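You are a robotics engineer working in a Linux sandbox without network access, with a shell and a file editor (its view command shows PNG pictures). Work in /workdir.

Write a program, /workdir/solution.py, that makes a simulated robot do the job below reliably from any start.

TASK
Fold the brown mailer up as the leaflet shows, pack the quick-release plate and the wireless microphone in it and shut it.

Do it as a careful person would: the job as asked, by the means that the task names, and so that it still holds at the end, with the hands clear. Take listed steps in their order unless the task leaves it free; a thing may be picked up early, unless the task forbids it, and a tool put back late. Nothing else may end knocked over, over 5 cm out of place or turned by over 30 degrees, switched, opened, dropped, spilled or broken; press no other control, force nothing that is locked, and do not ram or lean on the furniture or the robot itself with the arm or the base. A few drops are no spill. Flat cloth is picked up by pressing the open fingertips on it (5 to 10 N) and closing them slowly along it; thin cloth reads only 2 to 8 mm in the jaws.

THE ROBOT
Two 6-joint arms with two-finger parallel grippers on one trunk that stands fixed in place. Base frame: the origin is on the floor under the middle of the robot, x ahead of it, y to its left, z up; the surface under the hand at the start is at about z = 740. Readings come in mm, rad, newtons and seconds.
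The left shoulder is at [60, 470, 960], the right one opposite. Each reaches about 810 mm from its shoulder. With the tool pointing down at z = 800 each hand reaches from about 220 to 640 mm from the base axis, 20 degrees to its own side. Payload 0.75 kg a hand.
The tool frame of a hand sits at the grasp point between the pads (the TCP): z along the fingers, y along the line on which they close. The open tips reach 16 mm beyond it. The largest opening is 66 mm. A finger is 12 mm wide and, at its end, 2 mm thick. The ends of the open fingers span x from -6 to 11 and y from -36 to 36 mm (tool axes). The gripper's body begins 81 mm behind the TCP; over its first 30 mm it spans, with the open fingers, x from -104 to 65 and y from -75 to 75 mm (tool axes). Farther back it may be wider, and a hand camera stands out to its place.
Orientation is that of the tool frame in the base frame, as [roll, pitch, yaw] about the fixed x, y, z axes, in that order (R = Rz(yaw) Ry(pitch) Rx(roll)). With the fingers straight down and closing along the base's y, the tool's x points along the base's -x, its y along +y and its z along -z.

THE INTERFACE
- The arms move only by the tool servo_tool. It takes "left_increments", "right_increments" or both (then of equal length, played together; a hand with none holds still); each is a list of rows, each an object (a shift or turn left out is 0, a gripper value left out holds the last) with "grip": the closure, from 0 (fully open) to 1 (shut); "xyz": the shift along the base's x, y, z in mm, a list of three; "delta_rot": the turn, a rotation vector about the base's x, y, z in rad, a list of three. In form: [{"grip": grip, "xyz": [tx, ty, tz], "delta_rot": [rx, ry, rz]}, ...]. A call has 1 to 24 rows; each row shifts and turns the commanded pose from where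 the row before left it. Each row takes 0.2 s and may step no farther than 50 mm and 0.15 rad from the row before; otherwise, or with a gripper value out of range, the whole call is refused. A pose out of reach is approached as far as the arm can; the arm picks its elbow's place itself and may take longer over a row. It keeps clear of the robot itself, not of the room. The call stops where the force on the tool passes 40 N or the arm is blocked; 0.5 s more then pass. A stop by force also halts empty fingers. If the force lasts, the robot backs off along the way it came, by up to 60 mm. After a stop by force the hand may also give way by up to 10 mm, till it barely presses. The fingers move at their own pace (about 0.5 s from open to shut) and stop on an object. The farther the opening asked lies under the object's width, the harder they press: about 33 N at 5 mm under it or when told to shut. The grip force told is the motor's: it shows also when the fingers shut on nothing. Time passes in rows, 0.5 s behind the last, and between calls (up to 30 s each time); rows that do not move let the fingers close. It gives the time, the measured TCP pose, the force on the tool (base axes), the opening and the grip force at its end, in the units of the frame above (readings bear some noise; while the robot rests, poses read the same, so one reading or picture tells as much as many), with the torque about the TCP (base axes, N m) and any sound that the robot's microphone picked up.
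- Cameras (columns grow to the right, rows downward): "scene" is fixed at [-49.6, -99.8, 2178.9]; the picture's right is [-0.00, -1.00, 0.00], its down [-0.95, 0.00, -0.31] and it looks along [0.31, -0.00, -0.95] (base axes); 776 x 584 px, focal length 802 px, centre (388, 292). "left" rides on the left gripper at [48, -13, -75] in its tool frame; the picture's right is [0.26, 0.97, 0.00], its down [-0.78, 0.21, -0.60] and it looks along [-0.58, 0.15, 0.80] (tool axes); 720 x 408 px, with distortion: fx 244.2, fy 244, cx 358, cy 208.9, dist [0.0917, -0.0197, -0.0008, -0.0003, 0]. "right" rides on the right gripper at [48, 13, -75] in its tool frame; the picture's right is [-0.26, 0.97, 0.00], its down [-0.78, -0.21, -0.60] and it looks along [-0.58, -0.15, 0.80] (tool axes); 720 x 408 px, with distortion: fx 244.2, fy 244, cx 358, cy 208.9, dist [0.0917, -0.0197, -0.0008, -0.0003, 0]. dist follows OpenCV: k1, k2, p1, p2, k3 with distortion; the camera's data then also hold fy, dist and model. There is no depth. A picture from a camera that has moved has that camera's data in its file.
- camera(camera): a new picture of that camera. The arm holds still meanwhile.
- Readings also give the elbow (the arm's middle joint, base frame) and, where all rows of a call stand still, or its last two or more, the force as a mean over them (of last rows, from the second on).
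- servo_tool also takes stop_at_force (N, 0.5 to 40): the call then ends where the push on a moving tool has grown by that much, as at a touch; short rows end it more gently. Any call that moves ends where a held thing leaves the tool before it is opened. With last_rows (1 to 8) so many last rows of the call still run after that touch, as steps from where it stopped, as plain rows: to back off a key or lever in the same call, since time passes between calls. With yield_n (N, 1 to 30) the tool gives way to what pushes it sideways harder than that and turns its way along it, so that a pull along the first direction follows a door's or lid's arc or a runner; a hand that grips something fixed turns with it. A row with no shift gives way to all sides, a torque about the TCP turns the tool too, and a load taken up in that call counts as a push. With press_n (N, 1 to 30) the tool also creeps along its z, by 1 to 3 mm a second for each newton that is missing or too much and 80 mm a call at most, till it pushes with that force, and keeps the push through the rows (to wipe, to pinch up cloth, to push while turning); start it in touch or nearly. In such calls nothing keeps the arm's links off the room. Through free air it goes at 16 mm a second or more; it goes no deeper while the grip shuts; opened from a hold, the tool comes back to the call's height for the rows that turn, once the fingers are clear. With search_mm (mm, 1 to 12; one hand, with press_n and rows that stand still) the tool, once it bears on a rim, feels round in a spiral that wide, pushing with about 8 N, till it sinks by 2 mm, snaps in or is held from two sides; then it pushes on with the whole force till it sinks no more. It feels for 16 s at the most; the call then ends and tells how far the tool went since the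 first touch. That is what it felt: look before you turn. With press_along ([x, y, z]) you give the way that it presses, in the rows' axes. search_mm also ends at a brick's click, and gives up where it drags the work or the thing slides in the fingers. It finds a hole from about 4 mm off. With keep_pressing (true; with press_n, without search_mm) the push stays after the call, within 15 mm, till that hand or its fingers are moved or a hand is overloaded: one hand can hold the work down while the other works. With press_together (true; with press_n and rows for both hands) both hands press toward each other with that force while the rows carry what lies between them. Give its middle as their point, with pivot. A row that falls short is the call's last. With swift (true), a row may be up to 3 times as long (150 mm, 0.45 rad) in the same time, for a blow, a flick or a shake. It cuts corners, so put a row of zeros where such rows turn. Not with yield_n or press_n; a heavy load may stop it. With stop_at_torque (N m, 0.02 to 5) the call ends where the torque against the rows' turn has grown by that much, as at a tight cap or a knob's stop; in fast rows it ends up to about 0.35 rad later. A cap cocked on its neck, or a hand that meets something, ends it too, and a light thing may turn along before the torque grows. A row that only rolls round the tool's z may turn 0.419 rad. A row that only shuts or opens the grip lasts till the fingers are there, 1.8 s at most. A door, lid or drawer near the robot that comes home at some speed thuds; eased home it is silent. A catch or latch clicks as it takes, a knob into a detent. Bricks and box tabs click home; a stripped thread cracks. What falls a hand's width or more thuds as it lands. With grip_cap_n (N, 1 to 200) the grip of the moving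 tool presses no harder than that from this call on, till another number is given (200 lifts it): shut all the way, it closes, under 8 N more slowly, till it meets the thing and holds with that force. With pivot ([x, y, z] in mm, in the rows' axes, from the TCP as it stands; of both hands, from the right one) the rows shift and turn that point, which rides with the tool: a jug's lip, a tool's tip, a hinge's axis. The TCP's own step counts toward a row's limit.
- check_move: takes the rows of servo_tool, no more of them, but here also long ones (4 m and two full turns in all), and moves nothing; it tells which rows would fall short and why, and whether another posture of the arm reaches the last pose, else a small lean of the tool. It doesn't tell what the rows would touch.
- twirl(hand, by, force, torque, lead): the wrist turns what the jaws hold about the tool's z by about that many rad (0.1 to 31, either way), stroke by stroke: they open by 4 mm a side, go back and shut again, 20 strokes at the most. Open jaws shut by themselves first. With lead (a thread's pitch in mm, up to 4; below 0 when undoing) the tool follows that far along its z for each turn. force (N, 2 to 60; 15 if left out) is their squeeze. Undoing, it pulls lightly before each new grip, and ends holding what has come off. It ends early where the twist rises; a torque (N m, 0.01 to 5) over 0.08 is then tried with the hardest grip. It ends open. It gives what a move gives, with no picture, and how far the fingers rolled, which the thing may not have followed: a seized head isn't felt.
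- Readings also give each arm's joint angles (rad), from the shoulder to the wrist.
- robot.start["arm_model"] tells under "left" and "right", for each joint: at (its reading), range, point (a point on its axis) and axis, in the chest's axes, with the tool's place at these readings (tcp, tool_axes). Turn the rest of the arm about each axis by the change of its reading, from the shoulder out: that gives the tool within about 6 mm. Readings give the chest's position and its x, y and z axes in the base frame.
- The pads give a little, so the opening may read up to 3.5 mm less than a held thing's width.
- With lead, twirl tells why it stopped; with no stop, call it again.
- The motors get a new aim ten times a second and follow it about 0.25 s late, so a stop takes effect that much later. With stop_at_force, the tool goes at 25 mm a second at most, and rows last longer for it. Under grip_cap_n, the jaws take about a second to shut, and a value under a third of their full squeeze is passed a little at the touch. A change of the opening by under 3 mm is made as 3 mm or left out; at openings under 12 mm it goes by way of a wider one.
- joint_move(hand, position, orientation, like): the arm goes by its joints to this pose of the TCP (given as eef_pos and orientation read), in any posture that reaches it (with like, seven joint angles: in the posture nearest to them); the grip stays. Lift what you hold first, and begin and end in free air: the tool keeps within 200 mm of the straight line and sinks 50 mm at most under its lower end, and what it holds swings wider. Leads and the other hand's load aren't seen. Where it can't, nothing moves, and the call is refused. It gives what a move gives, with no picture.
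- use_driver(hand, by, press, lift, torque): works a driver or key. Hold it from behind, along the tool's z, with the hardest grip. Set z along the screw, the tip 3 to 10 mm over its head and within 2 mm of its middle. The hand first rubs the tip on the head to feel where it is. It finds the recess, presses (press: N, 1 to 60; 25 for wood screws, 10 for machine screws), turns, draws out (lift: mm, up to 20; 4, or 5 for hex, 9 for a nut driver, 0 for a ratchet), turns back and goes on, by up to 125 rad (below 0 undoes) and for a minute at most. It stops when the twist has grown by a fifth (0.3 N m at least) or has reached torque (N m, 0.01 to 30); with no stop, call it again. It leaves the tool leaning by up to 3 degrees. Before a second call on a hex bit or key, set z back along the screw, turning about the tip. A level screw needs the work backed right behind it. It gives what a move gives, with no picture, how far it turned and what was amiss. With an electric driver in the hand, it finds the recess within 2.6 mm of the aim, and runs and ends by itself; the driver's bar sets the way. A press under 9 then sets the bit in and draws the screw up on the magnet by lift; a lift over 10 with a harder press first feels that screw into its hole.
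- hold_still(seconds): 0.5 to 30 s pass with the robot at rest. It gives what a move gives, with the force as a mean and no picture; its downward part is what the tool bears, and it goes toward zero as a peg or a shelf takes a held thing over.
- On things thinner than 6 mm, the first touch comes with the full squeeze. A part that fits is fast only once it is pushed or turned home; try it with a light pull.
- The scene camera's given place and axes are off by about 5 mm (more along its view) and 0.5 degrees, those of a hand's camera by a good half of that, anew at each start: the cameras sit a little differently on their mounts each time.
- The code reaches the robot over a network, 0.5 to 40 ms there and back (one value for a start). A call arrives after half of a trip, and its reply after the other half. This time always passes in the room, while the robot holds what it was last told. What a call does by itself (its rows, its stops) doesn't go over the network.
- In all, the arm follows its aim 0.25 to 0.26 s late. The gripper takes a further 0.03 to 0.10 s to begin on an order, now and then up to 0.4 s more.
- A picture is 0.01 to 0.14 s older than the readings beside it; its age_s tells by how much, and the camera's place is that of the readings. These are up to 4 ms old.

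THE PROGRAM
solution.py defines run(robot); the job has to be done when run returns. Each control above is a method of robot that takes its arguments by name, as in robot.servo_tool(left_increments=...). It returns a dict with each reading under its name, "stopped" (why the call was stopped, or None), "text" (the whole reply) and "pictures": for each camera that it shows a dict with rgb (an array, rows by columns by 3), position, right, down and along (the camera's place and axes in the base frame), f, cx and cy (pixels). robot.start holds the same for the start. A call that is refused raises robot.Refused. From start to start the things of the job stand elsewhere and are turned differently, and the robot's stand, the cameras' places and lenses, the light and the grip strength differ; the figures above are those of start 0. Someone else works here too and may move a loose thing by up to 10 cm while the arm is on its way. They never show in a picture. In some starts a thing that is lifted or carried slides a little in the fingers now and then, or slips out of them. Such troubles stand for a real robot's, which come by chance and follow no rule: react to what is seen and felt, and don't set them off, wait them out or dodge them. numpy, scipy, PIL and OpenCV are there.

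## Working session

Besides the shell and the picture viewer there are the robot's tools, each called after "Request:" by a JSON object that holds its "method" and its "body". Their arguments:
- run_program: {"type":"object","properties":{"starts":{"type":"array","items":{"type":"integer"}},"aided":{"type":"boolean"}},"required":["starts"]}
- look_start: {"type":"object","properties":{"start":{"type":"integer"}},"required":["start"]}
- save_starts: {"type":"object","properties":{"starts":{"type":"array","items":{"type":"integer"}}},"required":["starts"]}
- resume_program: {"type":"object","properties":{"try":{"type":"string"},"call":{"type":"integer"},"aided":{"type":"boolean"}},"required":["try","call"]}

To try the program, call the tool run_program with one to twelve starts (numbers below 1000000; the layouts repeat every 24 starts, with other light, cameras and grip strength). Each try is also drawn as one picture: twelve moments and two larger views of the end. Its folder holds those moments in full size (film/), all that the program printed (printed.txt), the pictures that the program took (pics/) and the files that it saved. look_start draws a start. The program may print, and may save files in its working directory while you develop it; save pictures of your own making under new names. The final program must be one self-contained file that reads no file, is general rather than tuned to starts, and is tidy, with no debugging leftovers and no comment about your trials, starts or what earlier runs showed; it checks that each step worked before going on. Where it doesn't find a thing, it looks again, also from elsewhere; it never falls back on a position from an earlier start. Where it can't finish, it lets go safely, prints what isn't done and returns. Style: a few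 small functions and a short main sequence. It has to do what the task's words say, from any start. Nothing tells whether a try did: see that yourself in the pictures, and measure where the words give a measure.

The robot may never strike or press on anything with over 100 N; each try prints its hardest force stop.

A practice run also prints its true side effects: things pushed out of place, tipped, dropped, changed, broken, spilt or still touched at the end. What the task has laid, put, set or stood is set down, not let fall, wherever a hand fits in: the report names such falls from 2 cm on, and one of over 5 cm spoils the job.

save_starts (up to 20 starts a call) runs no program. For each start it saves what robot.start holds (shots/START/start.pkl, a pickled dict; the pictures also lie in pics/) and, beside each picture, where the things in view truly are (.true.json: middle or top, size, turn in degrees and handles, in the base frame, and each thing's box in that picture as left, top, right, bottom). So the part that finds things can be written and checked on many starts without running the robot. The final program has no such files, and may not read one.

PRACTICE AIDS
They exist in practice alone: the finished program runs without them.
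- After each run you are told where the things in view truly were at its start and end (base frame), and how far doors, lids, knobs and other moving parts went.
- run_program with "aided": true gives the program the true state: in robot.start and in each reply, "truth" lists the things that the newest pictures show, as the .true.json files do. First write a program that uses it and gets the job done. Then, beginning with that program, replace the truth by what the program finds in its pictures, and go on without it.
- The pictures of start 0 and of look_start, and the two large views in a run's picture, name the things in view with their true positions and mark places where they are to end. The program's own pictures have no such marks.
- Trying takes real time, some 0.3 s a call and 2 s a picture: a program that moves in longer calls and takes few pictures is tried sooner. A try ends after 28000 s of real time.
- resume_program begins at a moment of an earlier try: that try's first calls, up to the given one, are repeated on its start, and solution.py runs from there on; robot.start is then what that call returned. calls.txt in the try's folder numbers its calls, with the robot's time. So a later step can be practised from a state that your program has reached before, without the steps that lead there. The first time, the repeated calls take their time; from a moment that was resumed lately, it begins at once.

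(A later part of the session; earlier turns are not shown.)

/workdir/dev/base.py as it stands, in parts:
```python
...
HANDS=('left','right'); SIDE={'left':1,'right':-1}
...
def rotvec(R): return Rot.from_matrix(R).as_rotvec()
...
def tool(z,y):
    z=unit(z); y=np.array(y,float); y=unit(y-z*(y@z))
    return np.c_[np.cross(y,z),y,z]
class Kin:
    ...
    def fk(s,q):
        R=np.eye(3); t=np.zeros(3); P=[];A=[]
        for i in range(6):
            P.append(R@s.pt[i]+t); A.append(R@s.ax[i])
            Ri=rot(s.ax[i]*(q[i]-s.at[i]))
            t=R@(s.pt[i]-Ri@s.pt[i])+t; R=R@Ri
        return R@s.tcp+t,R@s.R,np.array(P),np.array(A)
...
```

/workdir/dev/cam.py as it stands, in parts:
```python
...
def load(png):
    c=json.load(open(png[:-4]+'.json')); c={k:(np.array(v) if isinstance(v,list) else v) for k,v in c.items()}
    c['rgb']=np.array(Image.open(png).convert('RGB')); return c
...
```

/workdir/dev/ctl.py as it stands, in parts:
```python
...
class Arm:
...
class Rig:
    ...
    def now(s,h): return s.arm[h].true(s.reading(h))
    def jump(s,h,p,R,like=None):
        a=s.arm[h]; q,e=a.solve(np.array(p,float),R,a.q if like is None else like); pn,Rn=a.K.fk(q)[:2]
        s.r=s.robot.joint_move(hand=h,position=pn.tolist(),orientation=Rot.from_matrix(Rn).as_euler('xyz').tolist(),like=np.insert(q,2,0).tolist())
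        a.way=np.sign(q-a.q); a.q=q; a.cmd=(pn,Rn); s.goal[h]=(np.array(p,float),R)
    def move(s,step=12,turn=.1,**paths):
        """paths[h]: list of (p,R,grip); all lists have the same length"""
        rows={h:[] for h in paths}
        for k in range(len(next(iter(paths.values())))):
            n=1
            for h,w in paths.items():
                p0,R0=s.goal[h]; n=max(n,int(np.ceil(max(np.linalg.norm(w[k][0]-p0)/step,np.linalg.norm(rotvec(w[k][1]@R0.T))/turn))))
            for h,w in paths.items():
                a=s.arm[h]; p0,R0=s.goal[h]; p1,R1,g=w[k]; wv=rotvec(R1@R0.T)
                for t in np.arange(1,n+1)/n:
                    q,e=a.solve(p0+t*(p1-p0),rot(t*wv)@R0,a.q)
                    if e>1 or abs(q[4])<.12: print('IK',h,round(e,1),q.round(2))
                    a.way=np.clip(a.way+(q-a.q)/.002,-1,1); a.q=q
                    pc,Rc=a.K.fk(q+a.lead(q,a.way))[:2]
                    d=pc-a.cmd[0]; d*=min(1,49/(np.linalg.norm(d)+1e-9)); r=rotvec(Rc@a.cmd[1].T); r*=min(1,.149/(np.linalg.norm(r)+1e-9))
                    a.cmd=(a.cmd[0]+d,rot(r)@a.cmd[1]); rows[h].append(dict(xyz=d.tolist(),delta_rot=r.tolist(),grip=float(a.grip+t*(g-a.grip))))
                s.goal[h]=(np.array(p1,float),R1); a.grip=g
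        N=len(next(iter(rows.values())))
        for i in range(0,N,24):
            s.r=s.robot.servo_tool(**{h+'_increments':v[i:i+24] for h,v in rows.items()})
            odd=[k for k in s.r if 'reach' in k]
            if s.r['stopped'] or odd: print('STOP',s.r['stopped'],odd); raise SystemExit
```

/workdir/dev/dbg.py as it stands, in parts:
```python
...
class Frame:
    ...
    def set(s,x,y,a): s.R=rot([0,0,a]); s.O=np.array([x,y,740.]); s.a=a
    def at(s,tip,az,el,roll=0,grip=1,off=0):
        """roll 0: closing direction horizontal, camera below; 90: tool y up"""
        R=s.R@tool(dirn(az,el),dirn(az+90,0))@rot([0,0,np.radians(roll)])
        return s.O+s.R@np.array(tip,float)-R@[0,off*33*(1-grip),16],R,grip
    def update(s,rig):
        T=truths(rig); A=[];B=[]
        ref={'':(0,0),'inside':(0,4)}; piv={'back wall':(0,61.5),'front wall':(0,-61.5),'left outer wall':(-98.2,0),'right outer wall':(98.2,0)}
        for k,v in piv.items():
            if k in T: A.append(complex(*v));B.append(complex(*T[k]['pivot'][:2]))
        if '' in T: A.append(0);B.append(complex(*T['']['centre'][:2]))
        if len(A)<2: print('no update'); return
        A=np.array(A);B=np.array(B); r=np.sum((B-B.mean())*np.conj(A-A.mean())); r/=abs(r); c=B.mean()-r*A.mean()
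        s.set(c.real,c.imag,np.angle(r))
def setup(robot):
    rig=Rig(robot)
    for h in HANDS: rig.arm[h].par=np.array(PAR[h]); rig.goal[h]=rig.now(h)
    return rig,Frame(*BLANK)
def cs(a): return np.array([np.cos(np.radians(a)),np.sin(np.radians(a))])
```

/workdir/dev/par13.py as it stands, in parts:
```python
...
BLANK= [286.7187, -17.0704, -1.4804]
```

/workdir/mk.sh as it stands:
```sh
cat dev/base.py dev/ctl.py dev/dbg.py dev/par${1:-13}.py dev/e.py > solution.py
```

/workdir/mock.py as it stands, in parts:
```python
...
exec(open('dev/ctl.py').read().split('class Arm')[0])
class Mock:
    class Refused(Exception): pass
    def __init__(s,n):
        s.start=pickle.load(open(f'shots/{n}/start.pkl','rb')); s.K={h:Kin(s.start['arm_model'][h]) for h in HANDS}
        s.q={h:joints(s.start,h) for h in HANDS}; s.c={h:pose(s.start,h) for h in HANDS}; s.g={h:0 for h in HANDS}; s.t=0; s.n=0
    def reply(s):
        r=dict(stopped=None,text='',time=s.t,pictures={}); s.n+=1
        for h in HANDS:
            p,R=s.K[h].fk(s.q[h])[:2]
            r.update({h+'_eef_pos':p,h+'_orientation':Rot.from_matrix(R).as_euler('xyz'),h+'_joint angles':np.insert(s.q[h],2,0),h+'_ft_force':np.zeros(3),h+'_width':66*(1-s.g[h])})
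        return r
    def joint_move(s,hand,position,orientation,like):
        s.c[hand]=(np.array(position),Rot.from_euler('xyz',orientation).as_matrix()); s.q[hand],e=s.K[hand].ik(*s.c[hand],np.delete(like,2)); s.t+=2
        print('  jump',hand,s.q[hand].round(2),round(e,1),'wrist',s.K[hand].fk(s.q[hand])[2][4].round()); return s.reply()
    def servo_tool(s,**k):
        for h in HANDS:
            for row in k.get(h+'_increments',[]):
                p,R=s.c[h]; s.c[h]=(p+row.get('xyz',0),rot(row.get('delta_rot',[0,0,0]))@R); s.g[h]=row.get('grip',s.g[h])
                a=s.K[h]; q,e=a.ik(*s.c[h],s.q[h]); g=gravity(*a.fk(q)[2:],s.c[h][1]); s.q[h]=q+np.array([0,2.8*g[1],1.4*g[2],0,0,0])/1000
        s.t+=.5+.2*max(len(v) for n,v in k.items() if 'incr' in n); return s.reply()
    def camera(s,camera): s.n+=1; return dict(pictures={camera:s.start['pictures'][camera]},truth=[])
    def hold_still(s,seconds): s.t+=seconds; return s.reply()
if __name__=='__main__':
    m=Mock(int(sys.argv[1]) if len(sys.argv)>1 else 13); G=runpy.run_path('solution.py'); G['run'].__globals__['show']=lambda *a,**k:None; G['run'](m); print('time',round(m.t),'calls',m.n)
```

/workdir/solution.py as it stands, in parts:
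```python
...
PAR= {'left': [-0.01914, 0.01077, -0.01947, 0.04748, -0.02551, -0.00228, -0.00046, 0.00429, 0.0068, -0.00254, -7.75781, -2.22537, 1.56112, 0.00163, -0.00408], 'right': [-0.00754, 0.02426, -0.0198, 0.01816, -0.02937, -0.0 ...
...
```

View /workdir/v/a.png

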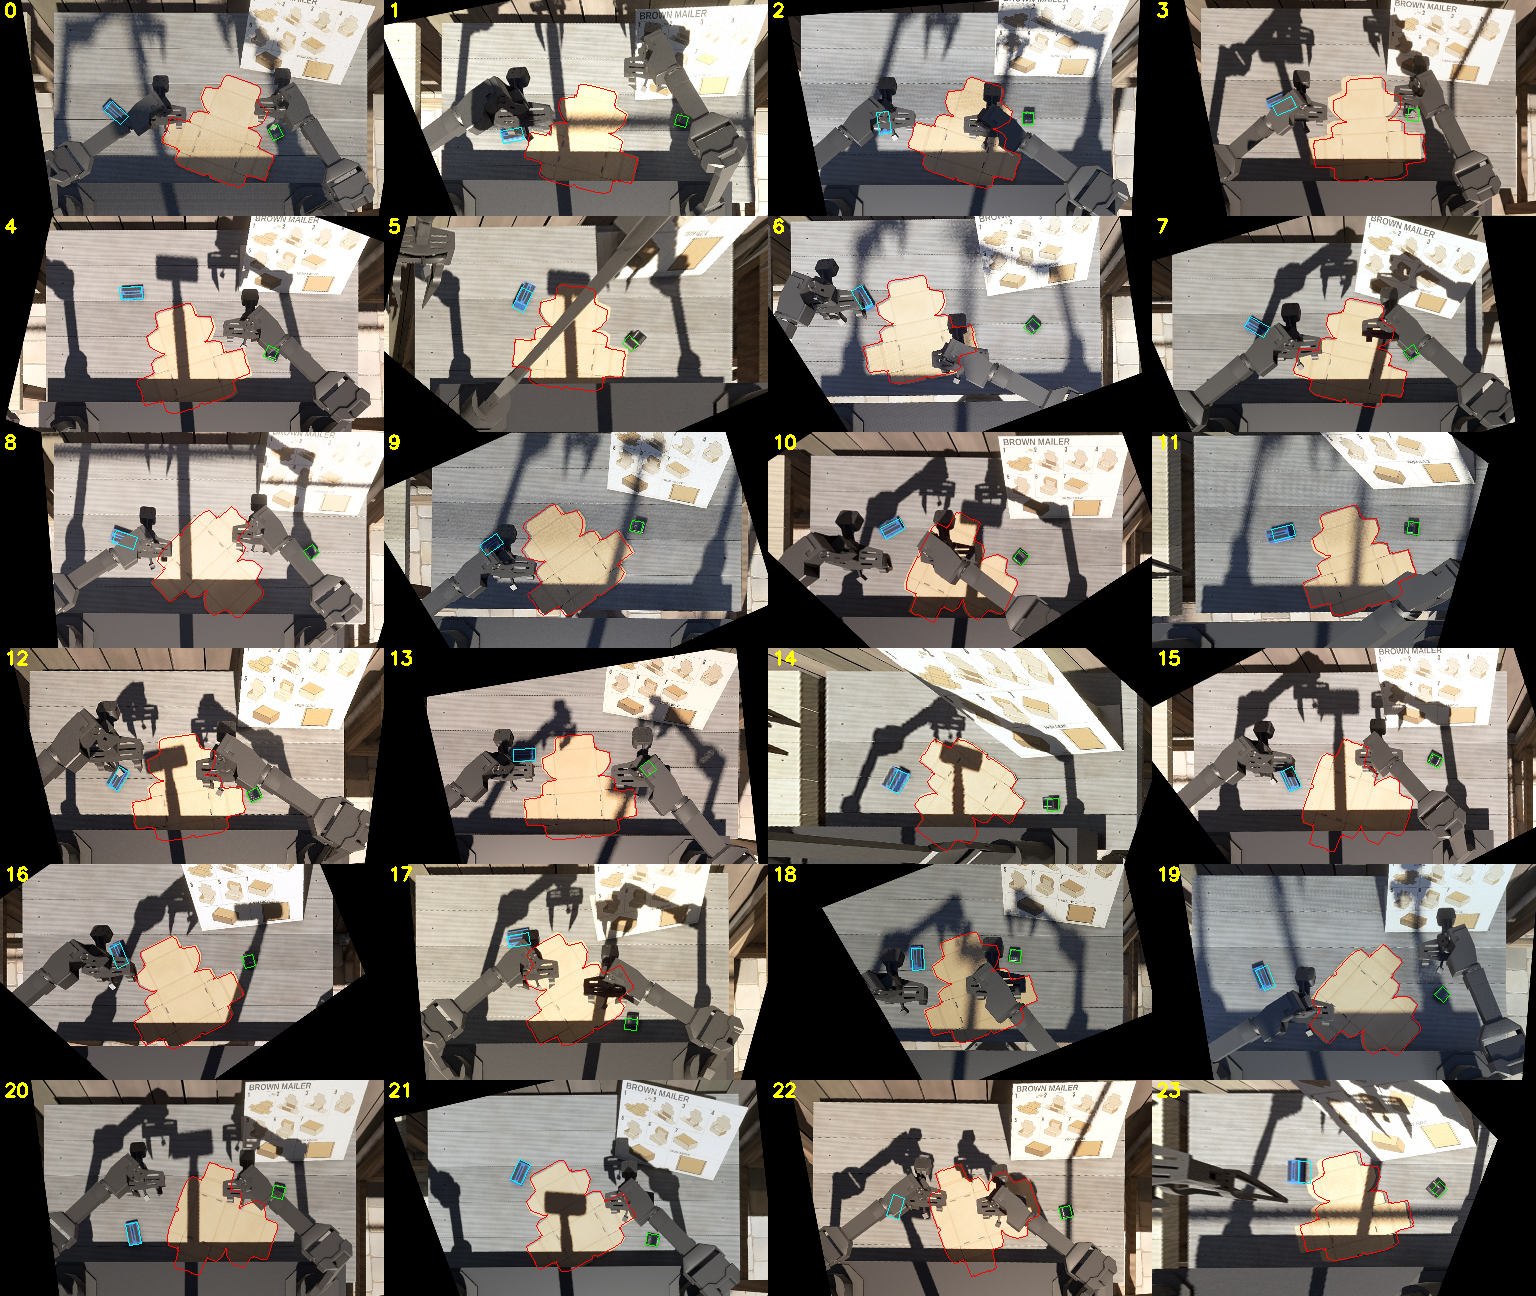

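```bash
cd /workdir && cat > dev/shape.py <<'E'
import numpy as np
def boxes(h,g):
    o=33*(1-g); s=-13 if h=='left' else 13; B=[]
    for k in(-1,1):
        for a,b,x0,x1,y in((0,10,-3,11,5),(10,25,-8,14,11),(25,45,-13,18,19),(45,90,-22,23,26)): B.append((x0,x1,min(k*o,k*(o+y)),max(k*o,k*(o+y)),a,b))
    B+=[(-22,22,-75,75,90,122),(22,66,s-15,s+15,91,115),(-40,30,-35,35,120,165),(-65,-40,-20,20,130,150),(-110,-62,-25,25,112,165),(-35,35,-35,35,165,230)]
    B=np.array(B,float); return np.c_[B[:,0],B[:,2],16-B[:,5]],np.c_[B[:,1],B[:,3],16-B[:,4]]
def cloud(h,g):
    lo,hi=boxes(h,g); t=np.stack(np.meshgrid(*[np.linspace(0,1,5)]*3),-1).reshape(-1,3)
    return (lo[:,None]+t*(hi-lo)[:,None]).reshape(-1,3)
def dist(h,g,p,R,P):
    lo,hi=boxes(h,g); Q=((P-p)@R)[:,None]; d=np.maximum(lo-Q,Q-hi)
    return (np.linalg.norm(np.maximum(d,0),axis=2)+np.minimum(d.max(2),0)).min()
E
python3 - <<'E'
s=open('mock.py').read()
s=s.replace("class Mock:","import shape\nclass Mock:")
s=s.replace("        s.t+=.5+.2*max(len(v) for n,v in k.items() if 'incr' in n); return s.reply()","        s.t+=.5+.2*max(len(v) for n,v in k.items() if 'incr' in n); return s.reply()")
s=s.replace("""        for h in HANDS:
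            for row in k.get(h+'_increments',[]):
""","""        for i in range(max(len(v) for n,v in k.items() if 'incr' in n)):
            s.check()
            for h,row in [(h,k[h+'_increments'][i]) for h in HANDS if h+'_increments' in k]:
""")
s=s.replace("    def camera(s","""    def check(s):
        P={h:s.K[h].fk(s.q[h])[:2] for h in HANDS}; C={h:shape.cloud(h,s.g[h])@P[h][1].T+P[h][0] for h in HANDS}
        m=dict(hands=min(shape.dist(h,s.g[h],*P[h],C[o]) for h,o in(HANDS,HANDS[::-1])))
        for h in HANDS:
            c=C[h]; m['plat'+h[0]]=np.maximum(c[:,0]-150,c[:,2]-830).min(); m['low'+h[0]]=c[750:,2].min()-740; m['J5'+h[0]]=abs(s.q[h][4])*50; m['elb'+h[0]]=s.q[h][2]*40
        s.low={k:min(v,s.low.get(k,999)) for k,v in m.items()}
    def show(s,rig,tag,*a,**k):
        w={k:round(v) for k,v in s.low.items() if v<20}; s.low={}
        if w: print(tag,w)
    low={}
    def camera(s""")
s=s.replace("lambda *a,**k:None","m.show")
open('mock.py','w').write(s)
s=open('dev/dbg.py').read()
s=s.replace("R@[0,off*33*(1-grip),16]","R@[3,off*33*(1-grip),16]")
s=s.replace("if len(A)<2: print('no update'); return","if len(A)<2:\n            if guess is not None: s.set(*guess)\n            print('no update'); return").replace("def update(s,rig):","def update(s,rig,guess=None):")
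s+='''
def touch(rig,over=3,**poses):
    rig.move(**{h:[(p-[0,0,over],R,g)] for h,(p,R,g) in poses.items()},step=8)
    return {h:(rig.now(h)[0]-poses[h][0])[2] for h in poses}
def blend(a,b,t): return a+(b-a)*t
'''
open('dev/dbg.py','w').write(s)
E
cat > dev/e.py <<'E'
def run(robot):
    rig,F=setup(robot)
    H=lambda F,z,u=-20,v=20: F.at([u,v,z],90,92,0,0)
    rig.jump('right',*F.at([150,-60,150],180,50)[:2]); rig.jump('left',*H(F,120)[:2])
    rig.move(left=[H(F,25)],step=20); touch(rig,left=H(F,3),over=3); show(rig,'hold')
    G=Frame(365,0,-np.pi/2)
    rig.move(left=[H(G,0)],step=8,turn=.03); show(rig,'drag',['scene']); F.update(rig,(365,0,-np.pi/2)); print(F.O,F.a)
    W=lambda v,z,u=30,el=50: F.at([u,v,z],180,el)
    rig.move(right=[W(-133,60),W(-133,25)],step=20); dz=touch(rig,right=W(-133,4))['right']+4; show(rig,('touch',dz))
    rig.move(right=[W(-133,dz-1),W(-120,dz-.5)],step=4); show(rig,'in')
    def arc(th,r): return W(-61.5-r*cs(th)[0],dz*max(0,1-th/90)+1.5+r*cs(th)[1])
    for ths,r in(((5,12,20,30),57),((40,50,60),55),((75,90),52),((110,130),50),((145,160),48),((170,),48)):
        rig.move(right=[arc(t,r) for t in ths],step=8); show(rig,ths[-1],['scene'] if ths[-1] in(30,170) else [])
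    rig.move(right=[arc(t,50) for t in (150,120,90,60,45)]); show(rig,'back',['scene','right','left'])
E
sh mk.sh; python3 mock.py
```

```text
  jump right [ 0.69 -0.07  2.4   1.03  0.7  -1.76] 0.0 wrist [ 258. -308. 1058.]
  jump left [ 1.07  0.71  1.11 -0.01  1.36  1.13] 0.0 wrist [ 314.    4. 1076.]
hold {'lowl': 18}
drag {'lowl': 12}
no update
[365.   0. 740.] -1.5707963267948966
('touch', np.float64(-4.839167342984524)) {'lowl': 16, 'platr': 6, 'lowr': 16, 'J5r': 18}
in {'lowl': 16, 'platr': 6, 'lowr': 1}
30 {'lowl': 16, 'lowr': 1, 'J5r': 20}
60 {'lowl': 16, 'J5r': 20}
90 {'lowl': 16}
130 {'hands': 1, 'lowl': 16}
160 {'hands': -3, 'lowl': 16}
170 {'hands': -1, 'lowl': 16, 'lowr': 17}
back {'hands': -2, 'lowl': 16, 'lowr': 13}
time 27 calls 15
```

```bash
cd /workdir && sed -i 's/c\[750:,2\]/c[1000:,2]/' mock.py && sed -i 's/u=-20,v=20/u=-35,v=25/; s/u=30,el=50/u=40,el=52/' dev/e.py && sh mk.sh && python3 mock.py
```

```text
  jump right [ 0.69 -0.07  2.4   1.03  0.7  -1.76] 0.0 wrist [ 258. -308. 1058.]
  jump left [ 1.05  0.66  1.19 -0.01  1.33  1.11] 0.0 wrist [ 318.   19. 1076.]
no update
[365.   0. 740.] -1.5707963267948966
('touch', np.float64(-4.66041481219122)) {'platr': 6, 'J5r': 18}
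in {'platr': 6, 'J5r': 19}
30 {'J5r': 19}
60 {'J5r': 19}
130 {'hands': 18}
160 {'hands': 14}
170 {'hands': 18}
back {'hands': 12}
time 27 calls 15
```

Request:
{"method": "run_program", "body": {"starts": [13], "aided": true}}

```text
start 13: the program ran to its end; ended at 12 s after 7 calls; force stops 0; side effects: return box is still touched; picture: runs/017_start13/film.png
truly, at the start (base frame, mm): brown mailer middle [287.0, -17.0, 741.0], turned -85.0 degrees; quick-release plate middle [507.0, 217.0, 748.0], turned 1.0 degrees; brown mailer inside top [291.0, -17.0, 743.0], turned -85.0 degrees; wireless microphone middle [451.0, -298.0, 749.0], turned 132.0 degrees; brown mailer left back ear middle [367.0, 113.0, 741.0], turned to 0.0 degrees (shut 90.0, open 0.0); brown mailer left lid wing middle [461.0, 110.0, 741.0], turned to 0.0 degrees (shut 90.0, open 0.0); brown mailer left wall top middle [272.0, 147.0, 741.0], turned to 0.0 degrees (shut 90.0, open 0.0); brown mailer left inner wall middle [269.0, 181.0, 741.0], turned to 0.0 degrees (shut 90.0, open 0.0); brown mailer left outer wall middle [275.0, 112.0, 741.0], turned to 0.0 degrees (shut 90.0, open 0.0); brown mailer back wall middle [380.0, -9.0, 741.0], turned to -0.0 degrees (shut 90.0, open 0.0); brown mailer lid middle [470.0, 0.0, 741.0], turned to -0.0 degrees (shut 90.0, open 0.0); brown mailer left front ear middle [184.0, 97.0, 741.0], turned to -0.0 degrees (shut 90.0, open 0.0); brown mailer tuck flap middle [558.0, 7.0, 741.0], turned to -0.0 degrees (shut 90.0, open 0.0); brown mailer right inner wall middle [305.0, -215.0, 741.0], turned to 0.0 degrees (shut 90.0, open 0.0); brown mailer right wall top middle [302.0, -181.0, 741.0], turned to 0.0 degrees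 (shut 90.0, open 0.0); brown mailer right outer wall middle [298.0, -147.0, 741.0], turned to 0.0 degrees (shut 90.0, open 0.0)
truly, at the end (base frame, mm): brown mailer middle [333.0, -8.0, 741.0], turned -93.0 degrees; quick-release plate middle [507.0, 217.0, 748.0], turned 1.0 degrees; brown mailer inside top [337.0, -9.0, 743.0], turned -93.0 degrees; wireless microphone middle [451.0, -298.0, 749.0], turned 132.0 degrees; brown mailer back wall middle [426.0, -13.0, 741.0], turned to 0.0 degrees (shut 90.0, open 0.0); brown mailer left back ear middle [430.0, 109.0, 742.0], turned to 0.0 degrees (shut 90.0, open 0.0); brown mailer left outer wall middle [339.0, 121.0, 742.0], turned to 0.0 degrees (shut 90.0, open 0.0); brown mailer front wall middle [240.0, -4.0, 742.0], turned to 0.1 degrees (shut 90.0, open 0.0); brown mailer right front ear middle [235.0, -126.0, 742.0], turned to 0.0 degrees (shut 90.0, open 0.0); brown mailer left wall top middle [341.0, 156.0, 742.0], turned to 0.0 degrees (shut 90.0, open 0.0); brown mailer lid middle [517.0, -18.0, 742.0], turned to -0.0 degrees (shut 90.0, open 0.0); brown mailer left lid wing middle [523.0, 93.0, 742.0], turned to 0.0 degrees (shut 90.0, open 0.0); brown mailer left inner wall middle [343.0, 191.0, 742.0], turned to 0.0 degrees (shut 90.0, open 0.0); brown mailer right outer wall middle [326.0, -138.0, 742.0], turned to 0.0 degrees (shut 90.0, open 0.0); brown mailer left front ear middle [247.0, 118.0, 742.0], turned to 0.0 degrees (shut 90.0, open 0.0); brown mailer right back ear middle [418.0, -135.0, 742.0], turned to 0.0 degrees (shut 90.0, open 0.0)
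truly, parts that move: brown mailer left back ear turns from 90 (shut) to 0 (open) degrees: 0 at the start, 0 to 0 on the way, 0 at the end; brown mailer left lid wing turns from 90 (shut) to 0 (open) degrees: 0 at the start, 0 to 0 on the way, 0 at the end; brown mailer left wall top turns from 90 (shut) to 0 (open) degrees: 0 at the start, 0 to 0 on the way, 0 at the end; brown mailer left inner wall turns from 90 (shut) to 0 (open) degrees: 0 at the start, 0 to 0 on the way, 0 at the end; brown mailer left outer wall turns from 90 (shut) to 0 (open) degrees: 0 at the start, 0 to 0 on the way, 0 at the end; brown mailer back wall turns from 90 (shut) to 0 (open) degrees: -0 at the start, -0 to -0 on the way, 0 at the end; brown mailer lid turns from 90 (shut) to 0 (open) degrees: -0 at the start, -0 to -0 on the way, -0 at the end; brown mailer left front ear turns from 90 (shut) to 0 (open) degrees: -0 at the start, -0 to -0 on the way, 0 at the end
hold [287.0, -17.0, 741.0] -85.0 0 |  | l[-1,1,3]F[1,0,12] r[-2,-1,-8]F[6,4,-2]
drag [332.0, -9.0, 741.0] -93.0 0 |  | l[-1,-3,3]F[-14,15,7] r[-2,-1,-8]F[6,3,-2]
[332.42311718  -8.52636996 740.        ] -1.6146752864407312
STOP None ['right hand out of reach, approached as far as the arm can']
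```

```bash
cd /workdir && cp dev/e.py dev/e_front.py && sed -i "s/print('STOP',s.r\['stopped'\],odd)/print('STOP',s.r['stopped'],[(k,s.r[k]) for k in odd])/" dev/ctl.py && python3 - <<'E'
s=open('dev/e.py').read()
s=s.replace("""    rig.move(left=[H(F,25)],step=20); touch(rig,left=H(F,3),over=3); show(rig,'hold')
    G=Frame(365,0,-np.pi/2)
    rig.move(left=[H(G,0)],step=8,turn=.03); show(rig,'drag',['scene']); F.update(rig,(365,0,-np.pi/2)); print(F.O,F.a)
""","""    p,R=rig.arm['right'].cmd; Rv=tool([0,0,-1],[0,1,0])
    for x in (60,100,130,160,190,220):
        r=robot.check_move(right_increments=[dict(xyz=(np.array([x,-150,980])-p).tolist(),delta_rot=rotvec(Rv@R.T).tolist())]+[dict(xyz=[0,0,-10])]*23)
        print(x,r['text'][:230].replace('\\n',' '))
    rig.move(left=[H(F,25)],step=20); touch(rig,left=H(F,3),over=6); show(rig,'hold')
    G=Frame(375,0,-np.pi/2)
    for t in (.33,.66,1):
        rig.move(left=[H(Frame(*blend(np.array(BLANK),np.array([375,0,-np.pi/2]),t)),-3)],step=8,turn=.03); show(rig,'drag')
    show(rig,'drag',['scene']); F.update(rig,(365,0,-np.pi/2)); print(F.O,F.a)
    rig.move(left=[H(G,20)]); rig.move(left=[H(F,20)]); touch(rig,left=H(F,3),over=4)
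""")
open('dev/e.py','w').write(s)
E
sed -i "s/    def hold_still/    def check_move(s,**k): return dict(text='')\n    def hold_still/" mock.py; sh mk.sh; python3 mock.py | tail -3
```

```text
170 {'hands': 15}
back {'hands': 12}
time 31 calls 20
```

Request:
{"method": "run_program", "body": {"starts": [13], "aided": true}}

```text
start 13: the program ran to its end; ended at 17 s after 18 calls; force stops 0; side effects: return box is still touched; picture: runs/018_start13/film.png
truly, at the start (base frame, mm): brown mailer middle [287.0, -17.0, 741.0], turned -85.0 degrees; quick-release plate middle [507.0, 217.0, 748.0], turned 1.0 degrees; brown mailer inside top [291.0, -17.0, 743.0], turned -85.0 degrees; wireless microphone middle [451.0, -298.0, 749.0], turned 132.0 degrees; brown mailer left back ear middle [367.0, 113.0, 741.0], turned to 0.0 degrees (shut 90.0, open 0.0); brown mailer left lid wing middle [461.0, 110.0, 741.0], turned to 0.0 degrees (shut 90.0, open 0.0); brown mailer left wall top middle [272.0, 147.0, 741.0], turned to 0.0 degrees (shut 90.0, open 0.0); brown mailer left inner wall middle [269.0, 181.0, 741.0], turned to 0.0 degrees (shut 90.0, open 0.0); brown mailer left outer wall middle [275.0, 112.0, 741.0], turned to 0.0 degrees (shut 90.0, open 0.0); brown mailer back wall middle [380.0, -9.0, 741.0], turned to -0.0 degrees (shut 90.0, open 0.0); brown mailer lid middle [470.0, 0.0, 741.0], turned to -0.0 degrees (shut 90.0, open 0.0); brown mailer left front ear middle [184.0, 97.0, 741.0], turned to -0.0 degrees (shut 90.0, open 0.0); brown mailer tuck flap middle [558.0, 7.0, 741.0], turned to -0.0 degrees (shut 90.0, open 0.0); brown mailer right inner wall middle [305.0, -215.0, 741.0], turned to 0.0 degrees (shut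 90.0, open 0.0); brown mailer right wall top middle [302.0, -181.0, 741.0], turned to 0.0 degrees (shut 90.0, open 0.0); brown mailer right outer wall middle [298.0, -147.0, 741.0], turned to 0.0 degrees (shut 90.0, open 0.0)
truly, at the end (base frame, mm): brown mailer middle [355.0, -10.0, 741.0], turned -93.0 degrees; quick-release plate middle [507.0, 217.0, 748.0], turned 1.0 degrees; brown mailer inside top [359.0, -10.0, 743.0], turned -93.0 degrees; wireless microphone middle [451.0, -298.0, 749.0], turned 132.0 degrees; brown mailer front wall middle [262.0, -4.0, 742.0], turned to 0.1 degrees (shut 90.0, open 0.0); brown mailer back wall middle [448.0, -15.0, 741.0], turned to 0.0 degrees (shut 90.0, open 0.0); brown mailer right front ear middle [256.0, -127.0, 742.0], turned to -0.0 degrees (shut 90.0, open 0.0); brown mailer left outer wall middle [362.0, 120.0, 741.0], turned to 0.0 degrees (shut 90.0, open 0.0); brown mailer left back ear middle [453.0, 107.0, 742.0], turned to 0.0 degrees (shut 90.0, open 0.0); brown mailer left wall top middle [364.0, 155.0, 742.0], turned to 0.0 degrees (shut 90.0, open 0.0); brown mailer left front ear middle [270.0, 118.0, 742.0], turned to 0.0 degrees (shut 90.0, open 0.0); brown mailer right outer wall middle [347.0, -140.0, 742.0], turned to 0.0 degrees (shut 90.0, open 0.0); brown mailer left inner wall middle [366.0, 189.0, 742.0], turned to -0.0 degrees (shut 90.0, open 0.0); brown mailer lid middle [539.0, -20.0, 741.0], turned to -0.0 degrees (shut 90.0, open 0.0); brown mailer right back ear middle [439.0, -137.0, 742.0], turned to 0.2 degrees (shut 90.0, open 0.0); brown mailer left lid wing middle [546.0, 90.0, 742.0], turned to 0.0 degrees (shut 90.0, open 0.0)
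truly, parts that move: brown mailer left back ear turns from 90 (shut) to 0 (open) degrees: 0 at the start, 0 to 0 on the way, 0 at the end; brown mailer left lid wing turns from 90 (shut) to 0 (open) degrees: 0 at the start, 0 to 0 on the way, 0 at the end; brown mailer left wall top turns from 90 (shut) to 0 (open) degrees: 0 at the start, 0 to 0 on the way, 0 at the end; brown mailer left inner wall turns from 90 (shut) to 0 (open) degrees: 0 at the start, 0 to 0 on the way, -0 at the end; brown mailer left outer wall turns from 90 (shut) to 0 (open) degrees: 0 at the start, 0 to 0 on the way, 0 at the end; brown mailer back wall turns from 90 (shut) to 0 (open) degrees: -0 at the start, -0 to -0 on the way, 0 at the end; brown mailer lid turns from 90 (shut) to 0 (open) degrees: -0 at the start, -0 to -0 on the way, -0 at the end; brown mailer left front ear turns from 90 (shut) to 0 (open) degrees: -0 at the start, -0 to -0 on the way, 0 at the end
60 right hand would fall short: row 15, 16, 17, 18, 19, 20, 21, 22, 23, 24 (row 15: the arm would meet the robot's body; short by 12.0 mm and 0.0 rad; no clear posture reaches the last pose from here)
100 right hand would fall short: row 15, 16, 17, 18, 19, 20, 21, 22, 23, 24 (row 15: the arm would meet the robot's body; short by 12.0 mm and 0.0 rad; no clear posture reaches the last pose from here)
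130 right hand would fall short: row 15, 16, 17, 18, 19, 20, 21, 22, 23, 24 (row 15: the arm would meet the robot's body; short by 12.0 mm and 0.0 rad; no clear posture reaches the last pose from here)
160 right hand would fall short: row 15, 16, 17, 18, 19, 20, 21, 22, 23, 24 (row 15: the arm would meet the robot's body; short by 12.0 mm and 0.0 rad; no clear posture reaches the last pose from here)
190 right hand would fall short: row 17, 18, 19, 20, 21, 22, 23, 24 (row 17: the arm would meet the robot's body; short by 11.0 mm and 0.0 rad; no clear posture reaches the last pose from here; it does with the tool turned by [0.0, 0.
220 right hand would fall short: row 23, 24 (row 23: the arm would meet the robot's body; short by 7.0 mm and 0.0 rad; no clear posture reaches the last pose from here; it does with the tool turned by [0.0, 0.262, 0.0] rad about the b
hold [287.0, -17.0, 741.0] -85.0 0 |  | l[-1,1,6]F[-4,8,16] r[-2,-1,-8]F[6,5,-3]
drag [308.0, -20.0, 741.0] -87.0 0 |  | l[-4,-6,6]F[-12,12,11] r[-2,-1,-8]F[6,3,-2]
drag [331.0, -14.0, 741.0] -90.0 0 |  | l[-3,-4,6]F[-14,12,9] r[-2,-1,-8]F[6,4,-3]
drag [354.0, -9.0, 742.0] -93.0 0 |  | l[-2,-6,6]F[-15,14,10] r[-2,-1,-8]F[6,4,-3]
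drag [354.0, -9.0, 741.0] -93.0 0 |  | l[-2,-6,6]F[-15,14,10] r[-2,-1,-8]F[6,4,-3]
[353.6  -9.4 740. ] -1.6268766522223477
STOP None [('right hand out of reach, approached as far as the arm can', "row 11 (row 11: the arm would meet the robot's body; short by 3.0 mm and 0.0 rad)")]
```

```bash
cd /workdir
python3 - <<'E'
s=open('dev/dbg.py').read()
i=s.index('def setup'); j=s.index('def cs(')
s=s[:i]+'''class Counted:
    def __init__(s,robot): s.robot=robot; s.n=0; s.start=robot.start
    def __getattr__(s,k):
        f=getattr(s.robot,k)
        if k=='Refused': return f
        def g(**a): s.n+=1; return f(**a)
        return g
def setup(robot):
    rig=Rig(Counted(robot))
    for h in HANDS: rig.arm[h].par=np.array(PAR[h]); rig.goal[h]=rig.now(h)
    return rig,Frame(*BLANK)
def stages(robot,steps,ck=None):
    if ck:
        D=pickle.load(open('/workdir/runs/'+ck,'rb')); rig=Rig.__new__(Rig); rig.robot=Counted(robot); rig.robot.n=D['n']; rig.r=robot.start; rig.goal=D['goal']; rig.arm={}
        for h in HANDS:
            rig.arm[h]=a=Arm.__new__(Arm); a.__dict__.update(D['arm'][h]); a.K=Kin.__new__(Kin); a.K.__dict__.update(D['K'][h])
        F=Frame(*D['F'])
        if hasattr(robot,'sync'): robot.sync(rig)
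    else: rig,F=setup(robot)
    for f in steps:
        f(rig,F); print('##',f.__name__,'call',rig.robot.n,'t',rig.r.get('time'))
        if not hasattr(robot,'sync'): pickle.dump(dict(n=rig.robot.n,goal=rig.goal,F=(*F.O[:2],F.a),K={h:a.K.__dict__ for h,a in rig.arm.items()},arm={h:{k:v for k,v in a.__dict__.items() if k!='K'} for h,a in rig.arm.items()}),open(f.__name__+'.pkl','wb'))
'''+s[j:]
open('dev/dbg.py','w').write(s)
s=open('mock.py').read()
s=s.replace("    def hold_still","""    def sync(s,rig):
        for h,a in rig.arm.items(): s.c[h]=a.cmd; s.q[h]=a.q; s.g[h]=a.grip
        rig.r=s.reply()
    def hold_still""")
open('mock.py','w').write(s)
E
cat > dev/steps.py <<'E'
HOME=(390,0,-np.pi/2)
def place(rig,F):
    H=lambda F,z,u=-45,v=0: F.at([u,v,z],90,92,0,0)
    rig.jump('right',*F.at([170,20,170],180,60)[:2]); rig.jump('left',*H(F,120)[:2])
    for i in range(3):
        rig.move(left=[H(F,20)],step=20); touch(rig,left=H(F,3),over=5)
        a=np.array([*F.O[:2],F.a]); G=Frame(*blend(a,np.array(HOME),1.2))
        rig.move(left=[H(G,-2),],step=12,turn=.04); rig.move(left=[H(G,20)]); show(rig,'drag',['scene']); F.update(rig,HOME)
        if np.abs((np.array([*F.O[:2],F.a])-HOME)/[6,8,.04]).max()<1: break
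E
cat > dev/e.py <<'E'
def front(rig,F):
    H=lambda z,u=-35,v=25: F.at([u,v,z],90,92,0,0)
    W=lambda v,z,u=40,el=52: F.at([u,v,z],180,el)
    rig.move(left=[H(20),H(20)],right=[W(-133,100),W(-133,25)],step=20); touch(rig,left=H(3),over=5)
    dz=touch(rig,right=W(-133,4))['right']+4; show(rig,('touch',dz))
    rig.move(right=[W(-133,dz-1),W(-120,dz-.5)],step=4); show(rig,'in')
    def arc(th,r): return W(-61.5-r*cs(th)[0],dz*max(0,1-th/90)+1.5+r*cs(th)[1])
    for ths,r in(((5,12,20,30),57),((40,50,60),55),((75,90),52),((110,130),50),((145,160),48),((170,),48)):
        rig.move(right=[arc(t,r) for t in ths],step=8); show(rig,ths[-1],['scene'] if ths[-1] in(30,170) else [])
    rig.move(right=[arc(t,50) for t in (150,120,90,60,45)]); show(rig,'back',['scene','right','left'])
def run(robot): stages(robot,[place,front])
E
echo 'cat dev/base.py dev/ctl.py dev/dbg.py dev/par${1:-13}.py dev/steps.py dev/e.py > solution.py' > mk.sh; sed -i 's/c\[:,0\]-150,c\[:,2\]-830/c[:,0]-176,c[:,2]-838/' mock.py; sh mk.sh; python3 mock.py
```

```text
  jump right [ 0.58  0.05  2.07  0.61  0.89 -1.44] 0.0 wrist [ 336. -289. 1099.]
  jump left [ 1.09  0.59  1.32 -0.01  1.27  1.15] 0.0 wrist [ 293.   28. 1076.]
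no update
## place call 6 t 10.200000000000001
('touch', np.float64(-4.9878713624596)) {'platr': 2, 'J5r': 19}
in {'platr': 5, 'J5r': 20}
30 {'platr': 20}
130 {'hands': 15}
160 {'hands': 11}
170 {'hands': 15}
back {'hands': 9}
## front call 17 t 28.9
time 29 calls 17
```

Request:
{"method": "run_program", "body": {"starts": [13], "aided": true}}

```text
start 13: the program ran to its end; ended at 25 s after 20 calls; force stops 0; side effects: return box is still touched; picture: runs/019_start13/film.png
truly, at the start (base frame, mm): brown mailer middle [287.0, -17.0, 741.0], turned -85.0 degrees; quick-release plate middle [507.0, 217.0, 748.0], turned 1.0 degrees; brown mailer inside top [291.0, -17.0, 743.0], turned -85.0 degrees; wireless microphone middle [451.0, -298.0, 749.0], turned 132.0 degrees; brown mailer left back ear middle [367.0, 113.0, 741.0], turned to 0.0 degrees (shut 90.0, open 0.0); brown mailer left lid wing middle [461.0, 110.0, 741.0], turned to 0.0 degrees (shut 90.0, open 0.0); brown mailer left wall top middle [272.0, 147.0, 741.0], turned to 0.0 degrees (shut 90.0, open 0.0); brown mailer left inner wall middle [269.0, 181.0, 741.0], turned to 0.0 degrees (shut 90.0, open 0.0); brown mailer left outer wall middle [275.0, 112.0, 741.0], turned to 0.0 degrees (shut 90.0, open 0.0); brown mailer back wall middle [380.0, -9.0, 741.0], turned to -0.0 degrees (shut 90.0, open 0.0); brown mailer lid middle [470.0, 0.0, 741.0], turned to -0.0 degrees (shut 90.0, open 0.0); brown mailer left front ear middle [184.0, 97.0, 741.0], turned to -0.0 degrees (shut 90.0, open 0.0); brown mailer tuck flap middle [558.0, 7.0, 741.0], turned to -0.0 degrees (shut 90.0, open 0.0); brown mailer right inner wall middle [305.0, -215.0, 741.0], turned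 to 0.0 degrees (shut 90.0, open 0.0); brown mailer right wall top middle [302.0, -181.0, 741.0], turned to 0.0 degrees (shut 90.0, open 0.0); brown mailer right outer wall middle [298.0, -147.0, 741.0], turned to 0.0 degrees (shut 90.0, open 0.0)
truly, at the end (base frame, mm): brown mailer middle [378.0, 1.0, 741.0], turned -99.0 degrees; quick-release plate middle [507.0, 217.0, 748.0], turned 1.0 degrees; brown mailer inside top [382.0, 0.0, 743.0], turned -99.0 degrees; wireless microphone middle [451.0, -298.0, 749.0], turned 132.0 degrees; brown mailer back wall middle [470.0, -14.0, 741.0], turned to 0.0 degrees (shut 90.0, open 0.0); brown mailer front wall middle [287.0, 16.0, 742.0], turned to 0.1 degrees (shut 90.0, open 0.0); brown mailer right front ear middle [268.0, -105.0, 742.0], turned to -0.0 degrees (shut 90.0, open 0.0); brown mailer left outer wall middle [399.0, 129.0, 742.0], turned to 0.0 degrees (shut 90.0, open 0.0); brown mailer left back ear middle [488.0, 107.0, 742.0], turned to 0.1 degrees (shut 90.0, open 0.0); brown mailer left wall top middle [404.0, 164.0, 742.0], turned to 0.0 degrees (shut 90.0, open 0.0); brown mailer left front ear middle [307.0, 136.0, 742.0], turned to 0.0 degrees (shut 90.0, open 0.0); brown mailer lid middle [560.0, -28.0, 742.0], turned to 0.0 degrees (shut 90.0, open 0.0); brown mailer right outer wall middle [358.0, -127.0, 742.0], turned to 0.0 degrees (shut 90.0, open 0.0); brown mailer left inner wall middle [410.0, 198.0, 742.0], turned to 0.0 degrees (shut 90.0, open 0.0); brown mailer right back ear middle [449.0, -134.0, 742.0], turned to 0.0 degrees (shut 90.0, open 0.0); brown mailer left lid wing middle [579.0, 81.0, 742.0], turned to 0.0 degrees (shut 90.0, open 0.0)
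truly, parts that move: brown mailer left back ear turns from 90 (shut) to 0 (open) degrees: 0 at the start, 0 to 0.1 on the way, 0.1 at the end; brown mailer left lid wing turns from 90 (shut) to 0 (open) degrees: 0 at the start, 0 to 0 on the way, 0 at the end; brown mailer left wall top turns from 90 (shut) to 0 (open) degrees: 0 at the start, 0 to 0 on the way, 0 at the end; brown mailer left inner wall turns from 90 (shut) to 0 (open) degrees: 0 at the start, 0 to 0 on the way, 0 at the end; brown mailer left outer wall turns from 90 (shut) to 0 (open) degrees: 0 at the start, 0 to 0 on the way, 0 at the end; brown mailer back wall turns from 90 (shut) to 0 (open) degrees: -0 at the start, -0 to -0 on the way, 0 at the end; brown mailer lid turns from 90 (shut) to 0 (open) degrees: -0 at the start, -0 to -0 on the way, 0 at the end; brown mailer left front ear turns from 90 (shut) to 0 (open) degrees: -0 at the start, -0 to -0 on the way, 0 at the end
drag [382.0, -3.0, 741.0] -100.0 0 |  | l[3,0,1]F[-2,3,-6] r[-3,-1,-12]F[6,4,-2]
drag [380.0, -1.0, 742.0] -99.0 0 |  | l[-2,4,-2]F[-2,2,-6] r[-3,-1,-12]F[5,4,-2]
drag [378.0, 1.0, 742.0] -99.0 0 |  | l[-2,2,-1]F[6,-8,-4] r[-2,-2,-11]F[4,3,-1]
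## place call 17 t 19.4
STOP None [('right hand out of reach, approached as far as the arm can', "row 1 (row 1: the arm would meet the robot's body; short by 7.0 mm and 0.017 rad)")]
```

```bash
cd /workdir && cat > dev/steps.py <<'E'
def place(rig,F,home=(400,0,-np.pi/2)):
    home=np.array(home)
    H=lambda F,z,s: F.at([-s*115,0,z],90-s*90,84,0,1)
    both=lambda F,z: {h:H(F,z,SIDE[h]) for h in HANDS}
    go=lambda F,z,**k: rig.move(**k,**{h:[p] for h,p in both(F,z).items()})
    if rig.robot.n==0:
        for h in HANDS: rig.jump(h,*both(F,120)[h][:2])
    for i in range(3):
        go(F,20,step=20); touch(rig,over=5,**both(F,3))
        a=np.array([*F.O[:2],F.a]); G=Frame(*blend(a,home,1.15))
        go(G,-2,step=12,turn=.04); go(G,40); show(rig,'drag',['scene']); F.update(rig,home)
        if np.abs((np.array([*F.O[:2],F.a])-home)/[6,8,.04]).max()<1: break
E
sed -i "s/rig.move(left=\[H(20),H(20)\],right=\[W(-133,100),W(-133,25)\]/rig.move(left=[H(40,-100),H(20)],right=[W(-100,100,120),W(-133,25)]/" dev/e.py; sh mk.sh; python3 mock.py
```

```text
  jump left [ 1.02  0.33  1.76  0.02  0.98 -0.51] 0.0 wrist [ 275.  116. 1075.]
  jump right [ 0.92  0.29  1.82  0.07  0.99 -0.77] 0.0 wrist [ 304. -151. 1076.]
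no update
## place call 6 t 10.8
('touch', np.float64(-5.4631438337388545)) {'platr': 16, 'J5r': 20}
in {'platr': 15}
130 {'hands': 14}
160 {'hands': 10}
170 {'hands': 14}
back {'hands': 8}
## front call 17 t 31.3
time 31 calls 17
```

Request:
{"method": "run_program", "body": {"starts": [13], "aided": true}}

```text
start 13: the program ran to its end; ended at 32 s after 23 calls; force stops 0; side effects: return box is still touched; picture: runs/020_start13/film.png
truly, at the start (base frame, mm): brown mailer middle [287.0, -17.0, 741.0], turned -85.0 degrees; quick-release plate middle [507.0, 217.0, 748.0], turned 1.0 degrees; brown mailer inside top [291.0, -17.0, 743.0], turned -85.0 degrees; wireless microphone middle [451.0, -298.0, 749.0], turned 132.0 degrees; brown mailer left back ear middle [367.0, 113.0, 741.0], turned to 0.0 degrees (shut 90.0, open 0.0); brown mailer left lid wing middle [461.0, 110.0, 741.0], turned to 0.0 degrees (shut 90.0, open 0.0); brown mailer left wall top middle [272.0, 147.0, 741.0], turned to 0.0 degrees (shut 90.0, open 0.0); brown mailer left inner wall middle [269.0, 181.0, 741.0], turned to 0.0 degrees (shut 90.0, open 0.0); brown mailer left outer wall middle [275.0, 112.0, 741.0], turned to 0.0 degrees (shut 90.0, open 0.0); brown mailer back wall middle [380.0, -9.0, 741.0], turned to -0.0 degrees (shut 90.0, open 0.0); brown mailer lid middle [470.0, 0.0, 741.0], turned to -0.0 degrees (shut 90.0, open 0.0); brown mailer left front ear middle [184.0, 97.0, 741.0], turned to -0.0 degrees (shut 90.0, open 0.0); brown mailer tuck flap middle [558.0, 7.0, 741.0], turned to -0.0 degrees (shut 90.0, open 0.0); brown mailer right inner wall middle [305.0, -215.0, 741.0], turned to 0.0 degrees (shut 90.0, open 0.0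); brown mailer right wall top middle [302.0, -181.0, 741.0], turned to 0.0 degrees (shut 90.0, open 0.0); brown mailer right outer wall middle [298.0, -147.0, 741.0], turned to 0.0 degrees (shut 90.0, open 0.0)
truly, at the end (base frame, mm): brown mailer middle [406.0, -3.0, 741.0], turned -88.0 degrees; quick-release plate middle [507.0, 217.0, 748.0], turned 1.0 degrees; brown mailer inside top [410.0, -3.0, 743.0], turned -88.0 degrees; wireless microphone middle [451.0, -298.0, 749.0], turned 132.0 degrees; brown mailer front wall middle [313.0, -6.0, 742.0], turned to 0.4 degrees (shut 90.0, open 0.0); brown mailer back wall middle [499.0, 0.0, 741.0], turned to 0.0 degrees (shut 90.0, open 0.0); brown mailer left outer wall middle [401.0, 127.0, 741.0], turned to 0.0 degrees (shut 90.0, open 0.0); brown mailer left back ear middle [493.0, 122.0, 742.0], turned to 0.1 degrees (shut 90.0, open 0.0); brown mailer left wall top middle [400.0, 162.0, 742.0], turned to 0.5 degrees (shut 90.0, open 0.0); brown mailer right outer wall middle [410.0, -133.0, 742.0], turned to 0.0 degrees (shut 90.0, open 0.0); brown mailer left front ear middle [310.0, 116.0, 742.0], turned to 0.1 degrees (shut 90.0, open 0.0); brown mailer lid middle [590.0, 3.0, 742.0], turned to -0.0 degrees (shut 90.0, open 0.0); brown mailer right wall top middle [411.0, -168.0, 742.0], turned to 0.5 degrees (shut 90.0, open 0.0); brown mailer left inner wall middle [399.0, 196.0, 742.0], turned to 0.0 degrees (shut 90.0, open 0.0); brown mailer right back ear middle [501.0, -123.0, 742.0], turned to 0.1 degrees (shut 90.0, open 0.0); brown mailer left lid wing middle [587.0, 113.0, 742.0], turned to 0.0 degrees (shut 90.0, open 0.0)
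truly, parts that move: brown mailer left back ear turns from 90 (shut) to 0 (open) degrees: 0 at the start, 0 to 0.1 on the way, 0.1 at the end; brown mailer left lid wing turns from 90 (shut) to 0 (open) degrees: 0 at the start, 0 to 0 on the way, 0 at the end; brown mailer left wall top turns from 90 (shut) to 0 (open) degrees: 0 at the start, 0 to 0.5 on the way, 0.5 at the end; brown mailer left inner wall turns from 90 (shut) to 0 (open) degrees: 0 at the start, 0 to 0 on the way, 0 at the end; brown mailer left outer wall turns from 90 (shut) to 0 (open) degrees: 0 at the start, 0 to 0 on the way, 0 at the end; brown mailer back wall turns from 90 (shut) to 0 (open) degrees: -0 at the start, -0 to -0 on the way, 0 at the end; brown mailer lid turns from 90 (shut) to 0 (open) degrees: -0 at the start, -0 to -0 on the way, -0 at the end; brown mailer left front ear turns from 90 (shut) to 0 (open) degrees: -0 at the start, -0 to 0.1 on the way, 0.1 at the end
drag [403.0, -1.0, 742.0] -89.0 0 |  | l[2,0,1]F[-2,1,-7] r[2,0,1]F[-3,-2,-6]
## place call 7 t 10.7
('touch', np.float64(2.723690324693962)) [403.0, -2.0, 741.0] -89.0 0 |  | l[0,-1,5]F[-14,18,11] r[0,0,2]F[-7,-13,14]
in [403.0, -2.0, 741.0] -89.0 0 |  | l[0,-1,5]F[-8,10,11] r[-5,2,0]F[-11,-8,9]
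30 [405.0, -3.0, 741.0] -88.0 0 |  | l[1,-1,5]F[-14,16,10] r[1,0,-1]F[-3,-1,-7]
60 [405.0, -3.0, 741.0] -88.0 0 |  | l[1,-2,5]F[-12,14,9] r[0,0,-1]F[-2,-2,-5]
90 [405.0, -3.0, 741.0] -88.0 0 |  | l[1,-2,5]F[-10,14,10] r[0,-1,-3]F[-8,-8,3]
130 [405.0, -3.0, 741.0] -88.0 0 |  | l[1,-2,5]F[-10,11,11] r[1,-1,-4]F[-9,-7,3]
160 [405.0, -3.0, 741.0] -88.0 0 |  | l[1,-2,5]F[-9,10,10] r[0,0,-3]F[-10,-8,4]
170 [405.0, -3.0, 741.0] -88.0 0 |  | l[1,-2,5]F[-8,10,11] r[1,-1,-3]F[-8,-8,6]
back [406.0, -3.0, 741.0] -88.0 0 |  | l[1,-2,5]F[-2,3,11] r[0,-2,-3]F[1,2,3]
## front call 23 t 32.0
```

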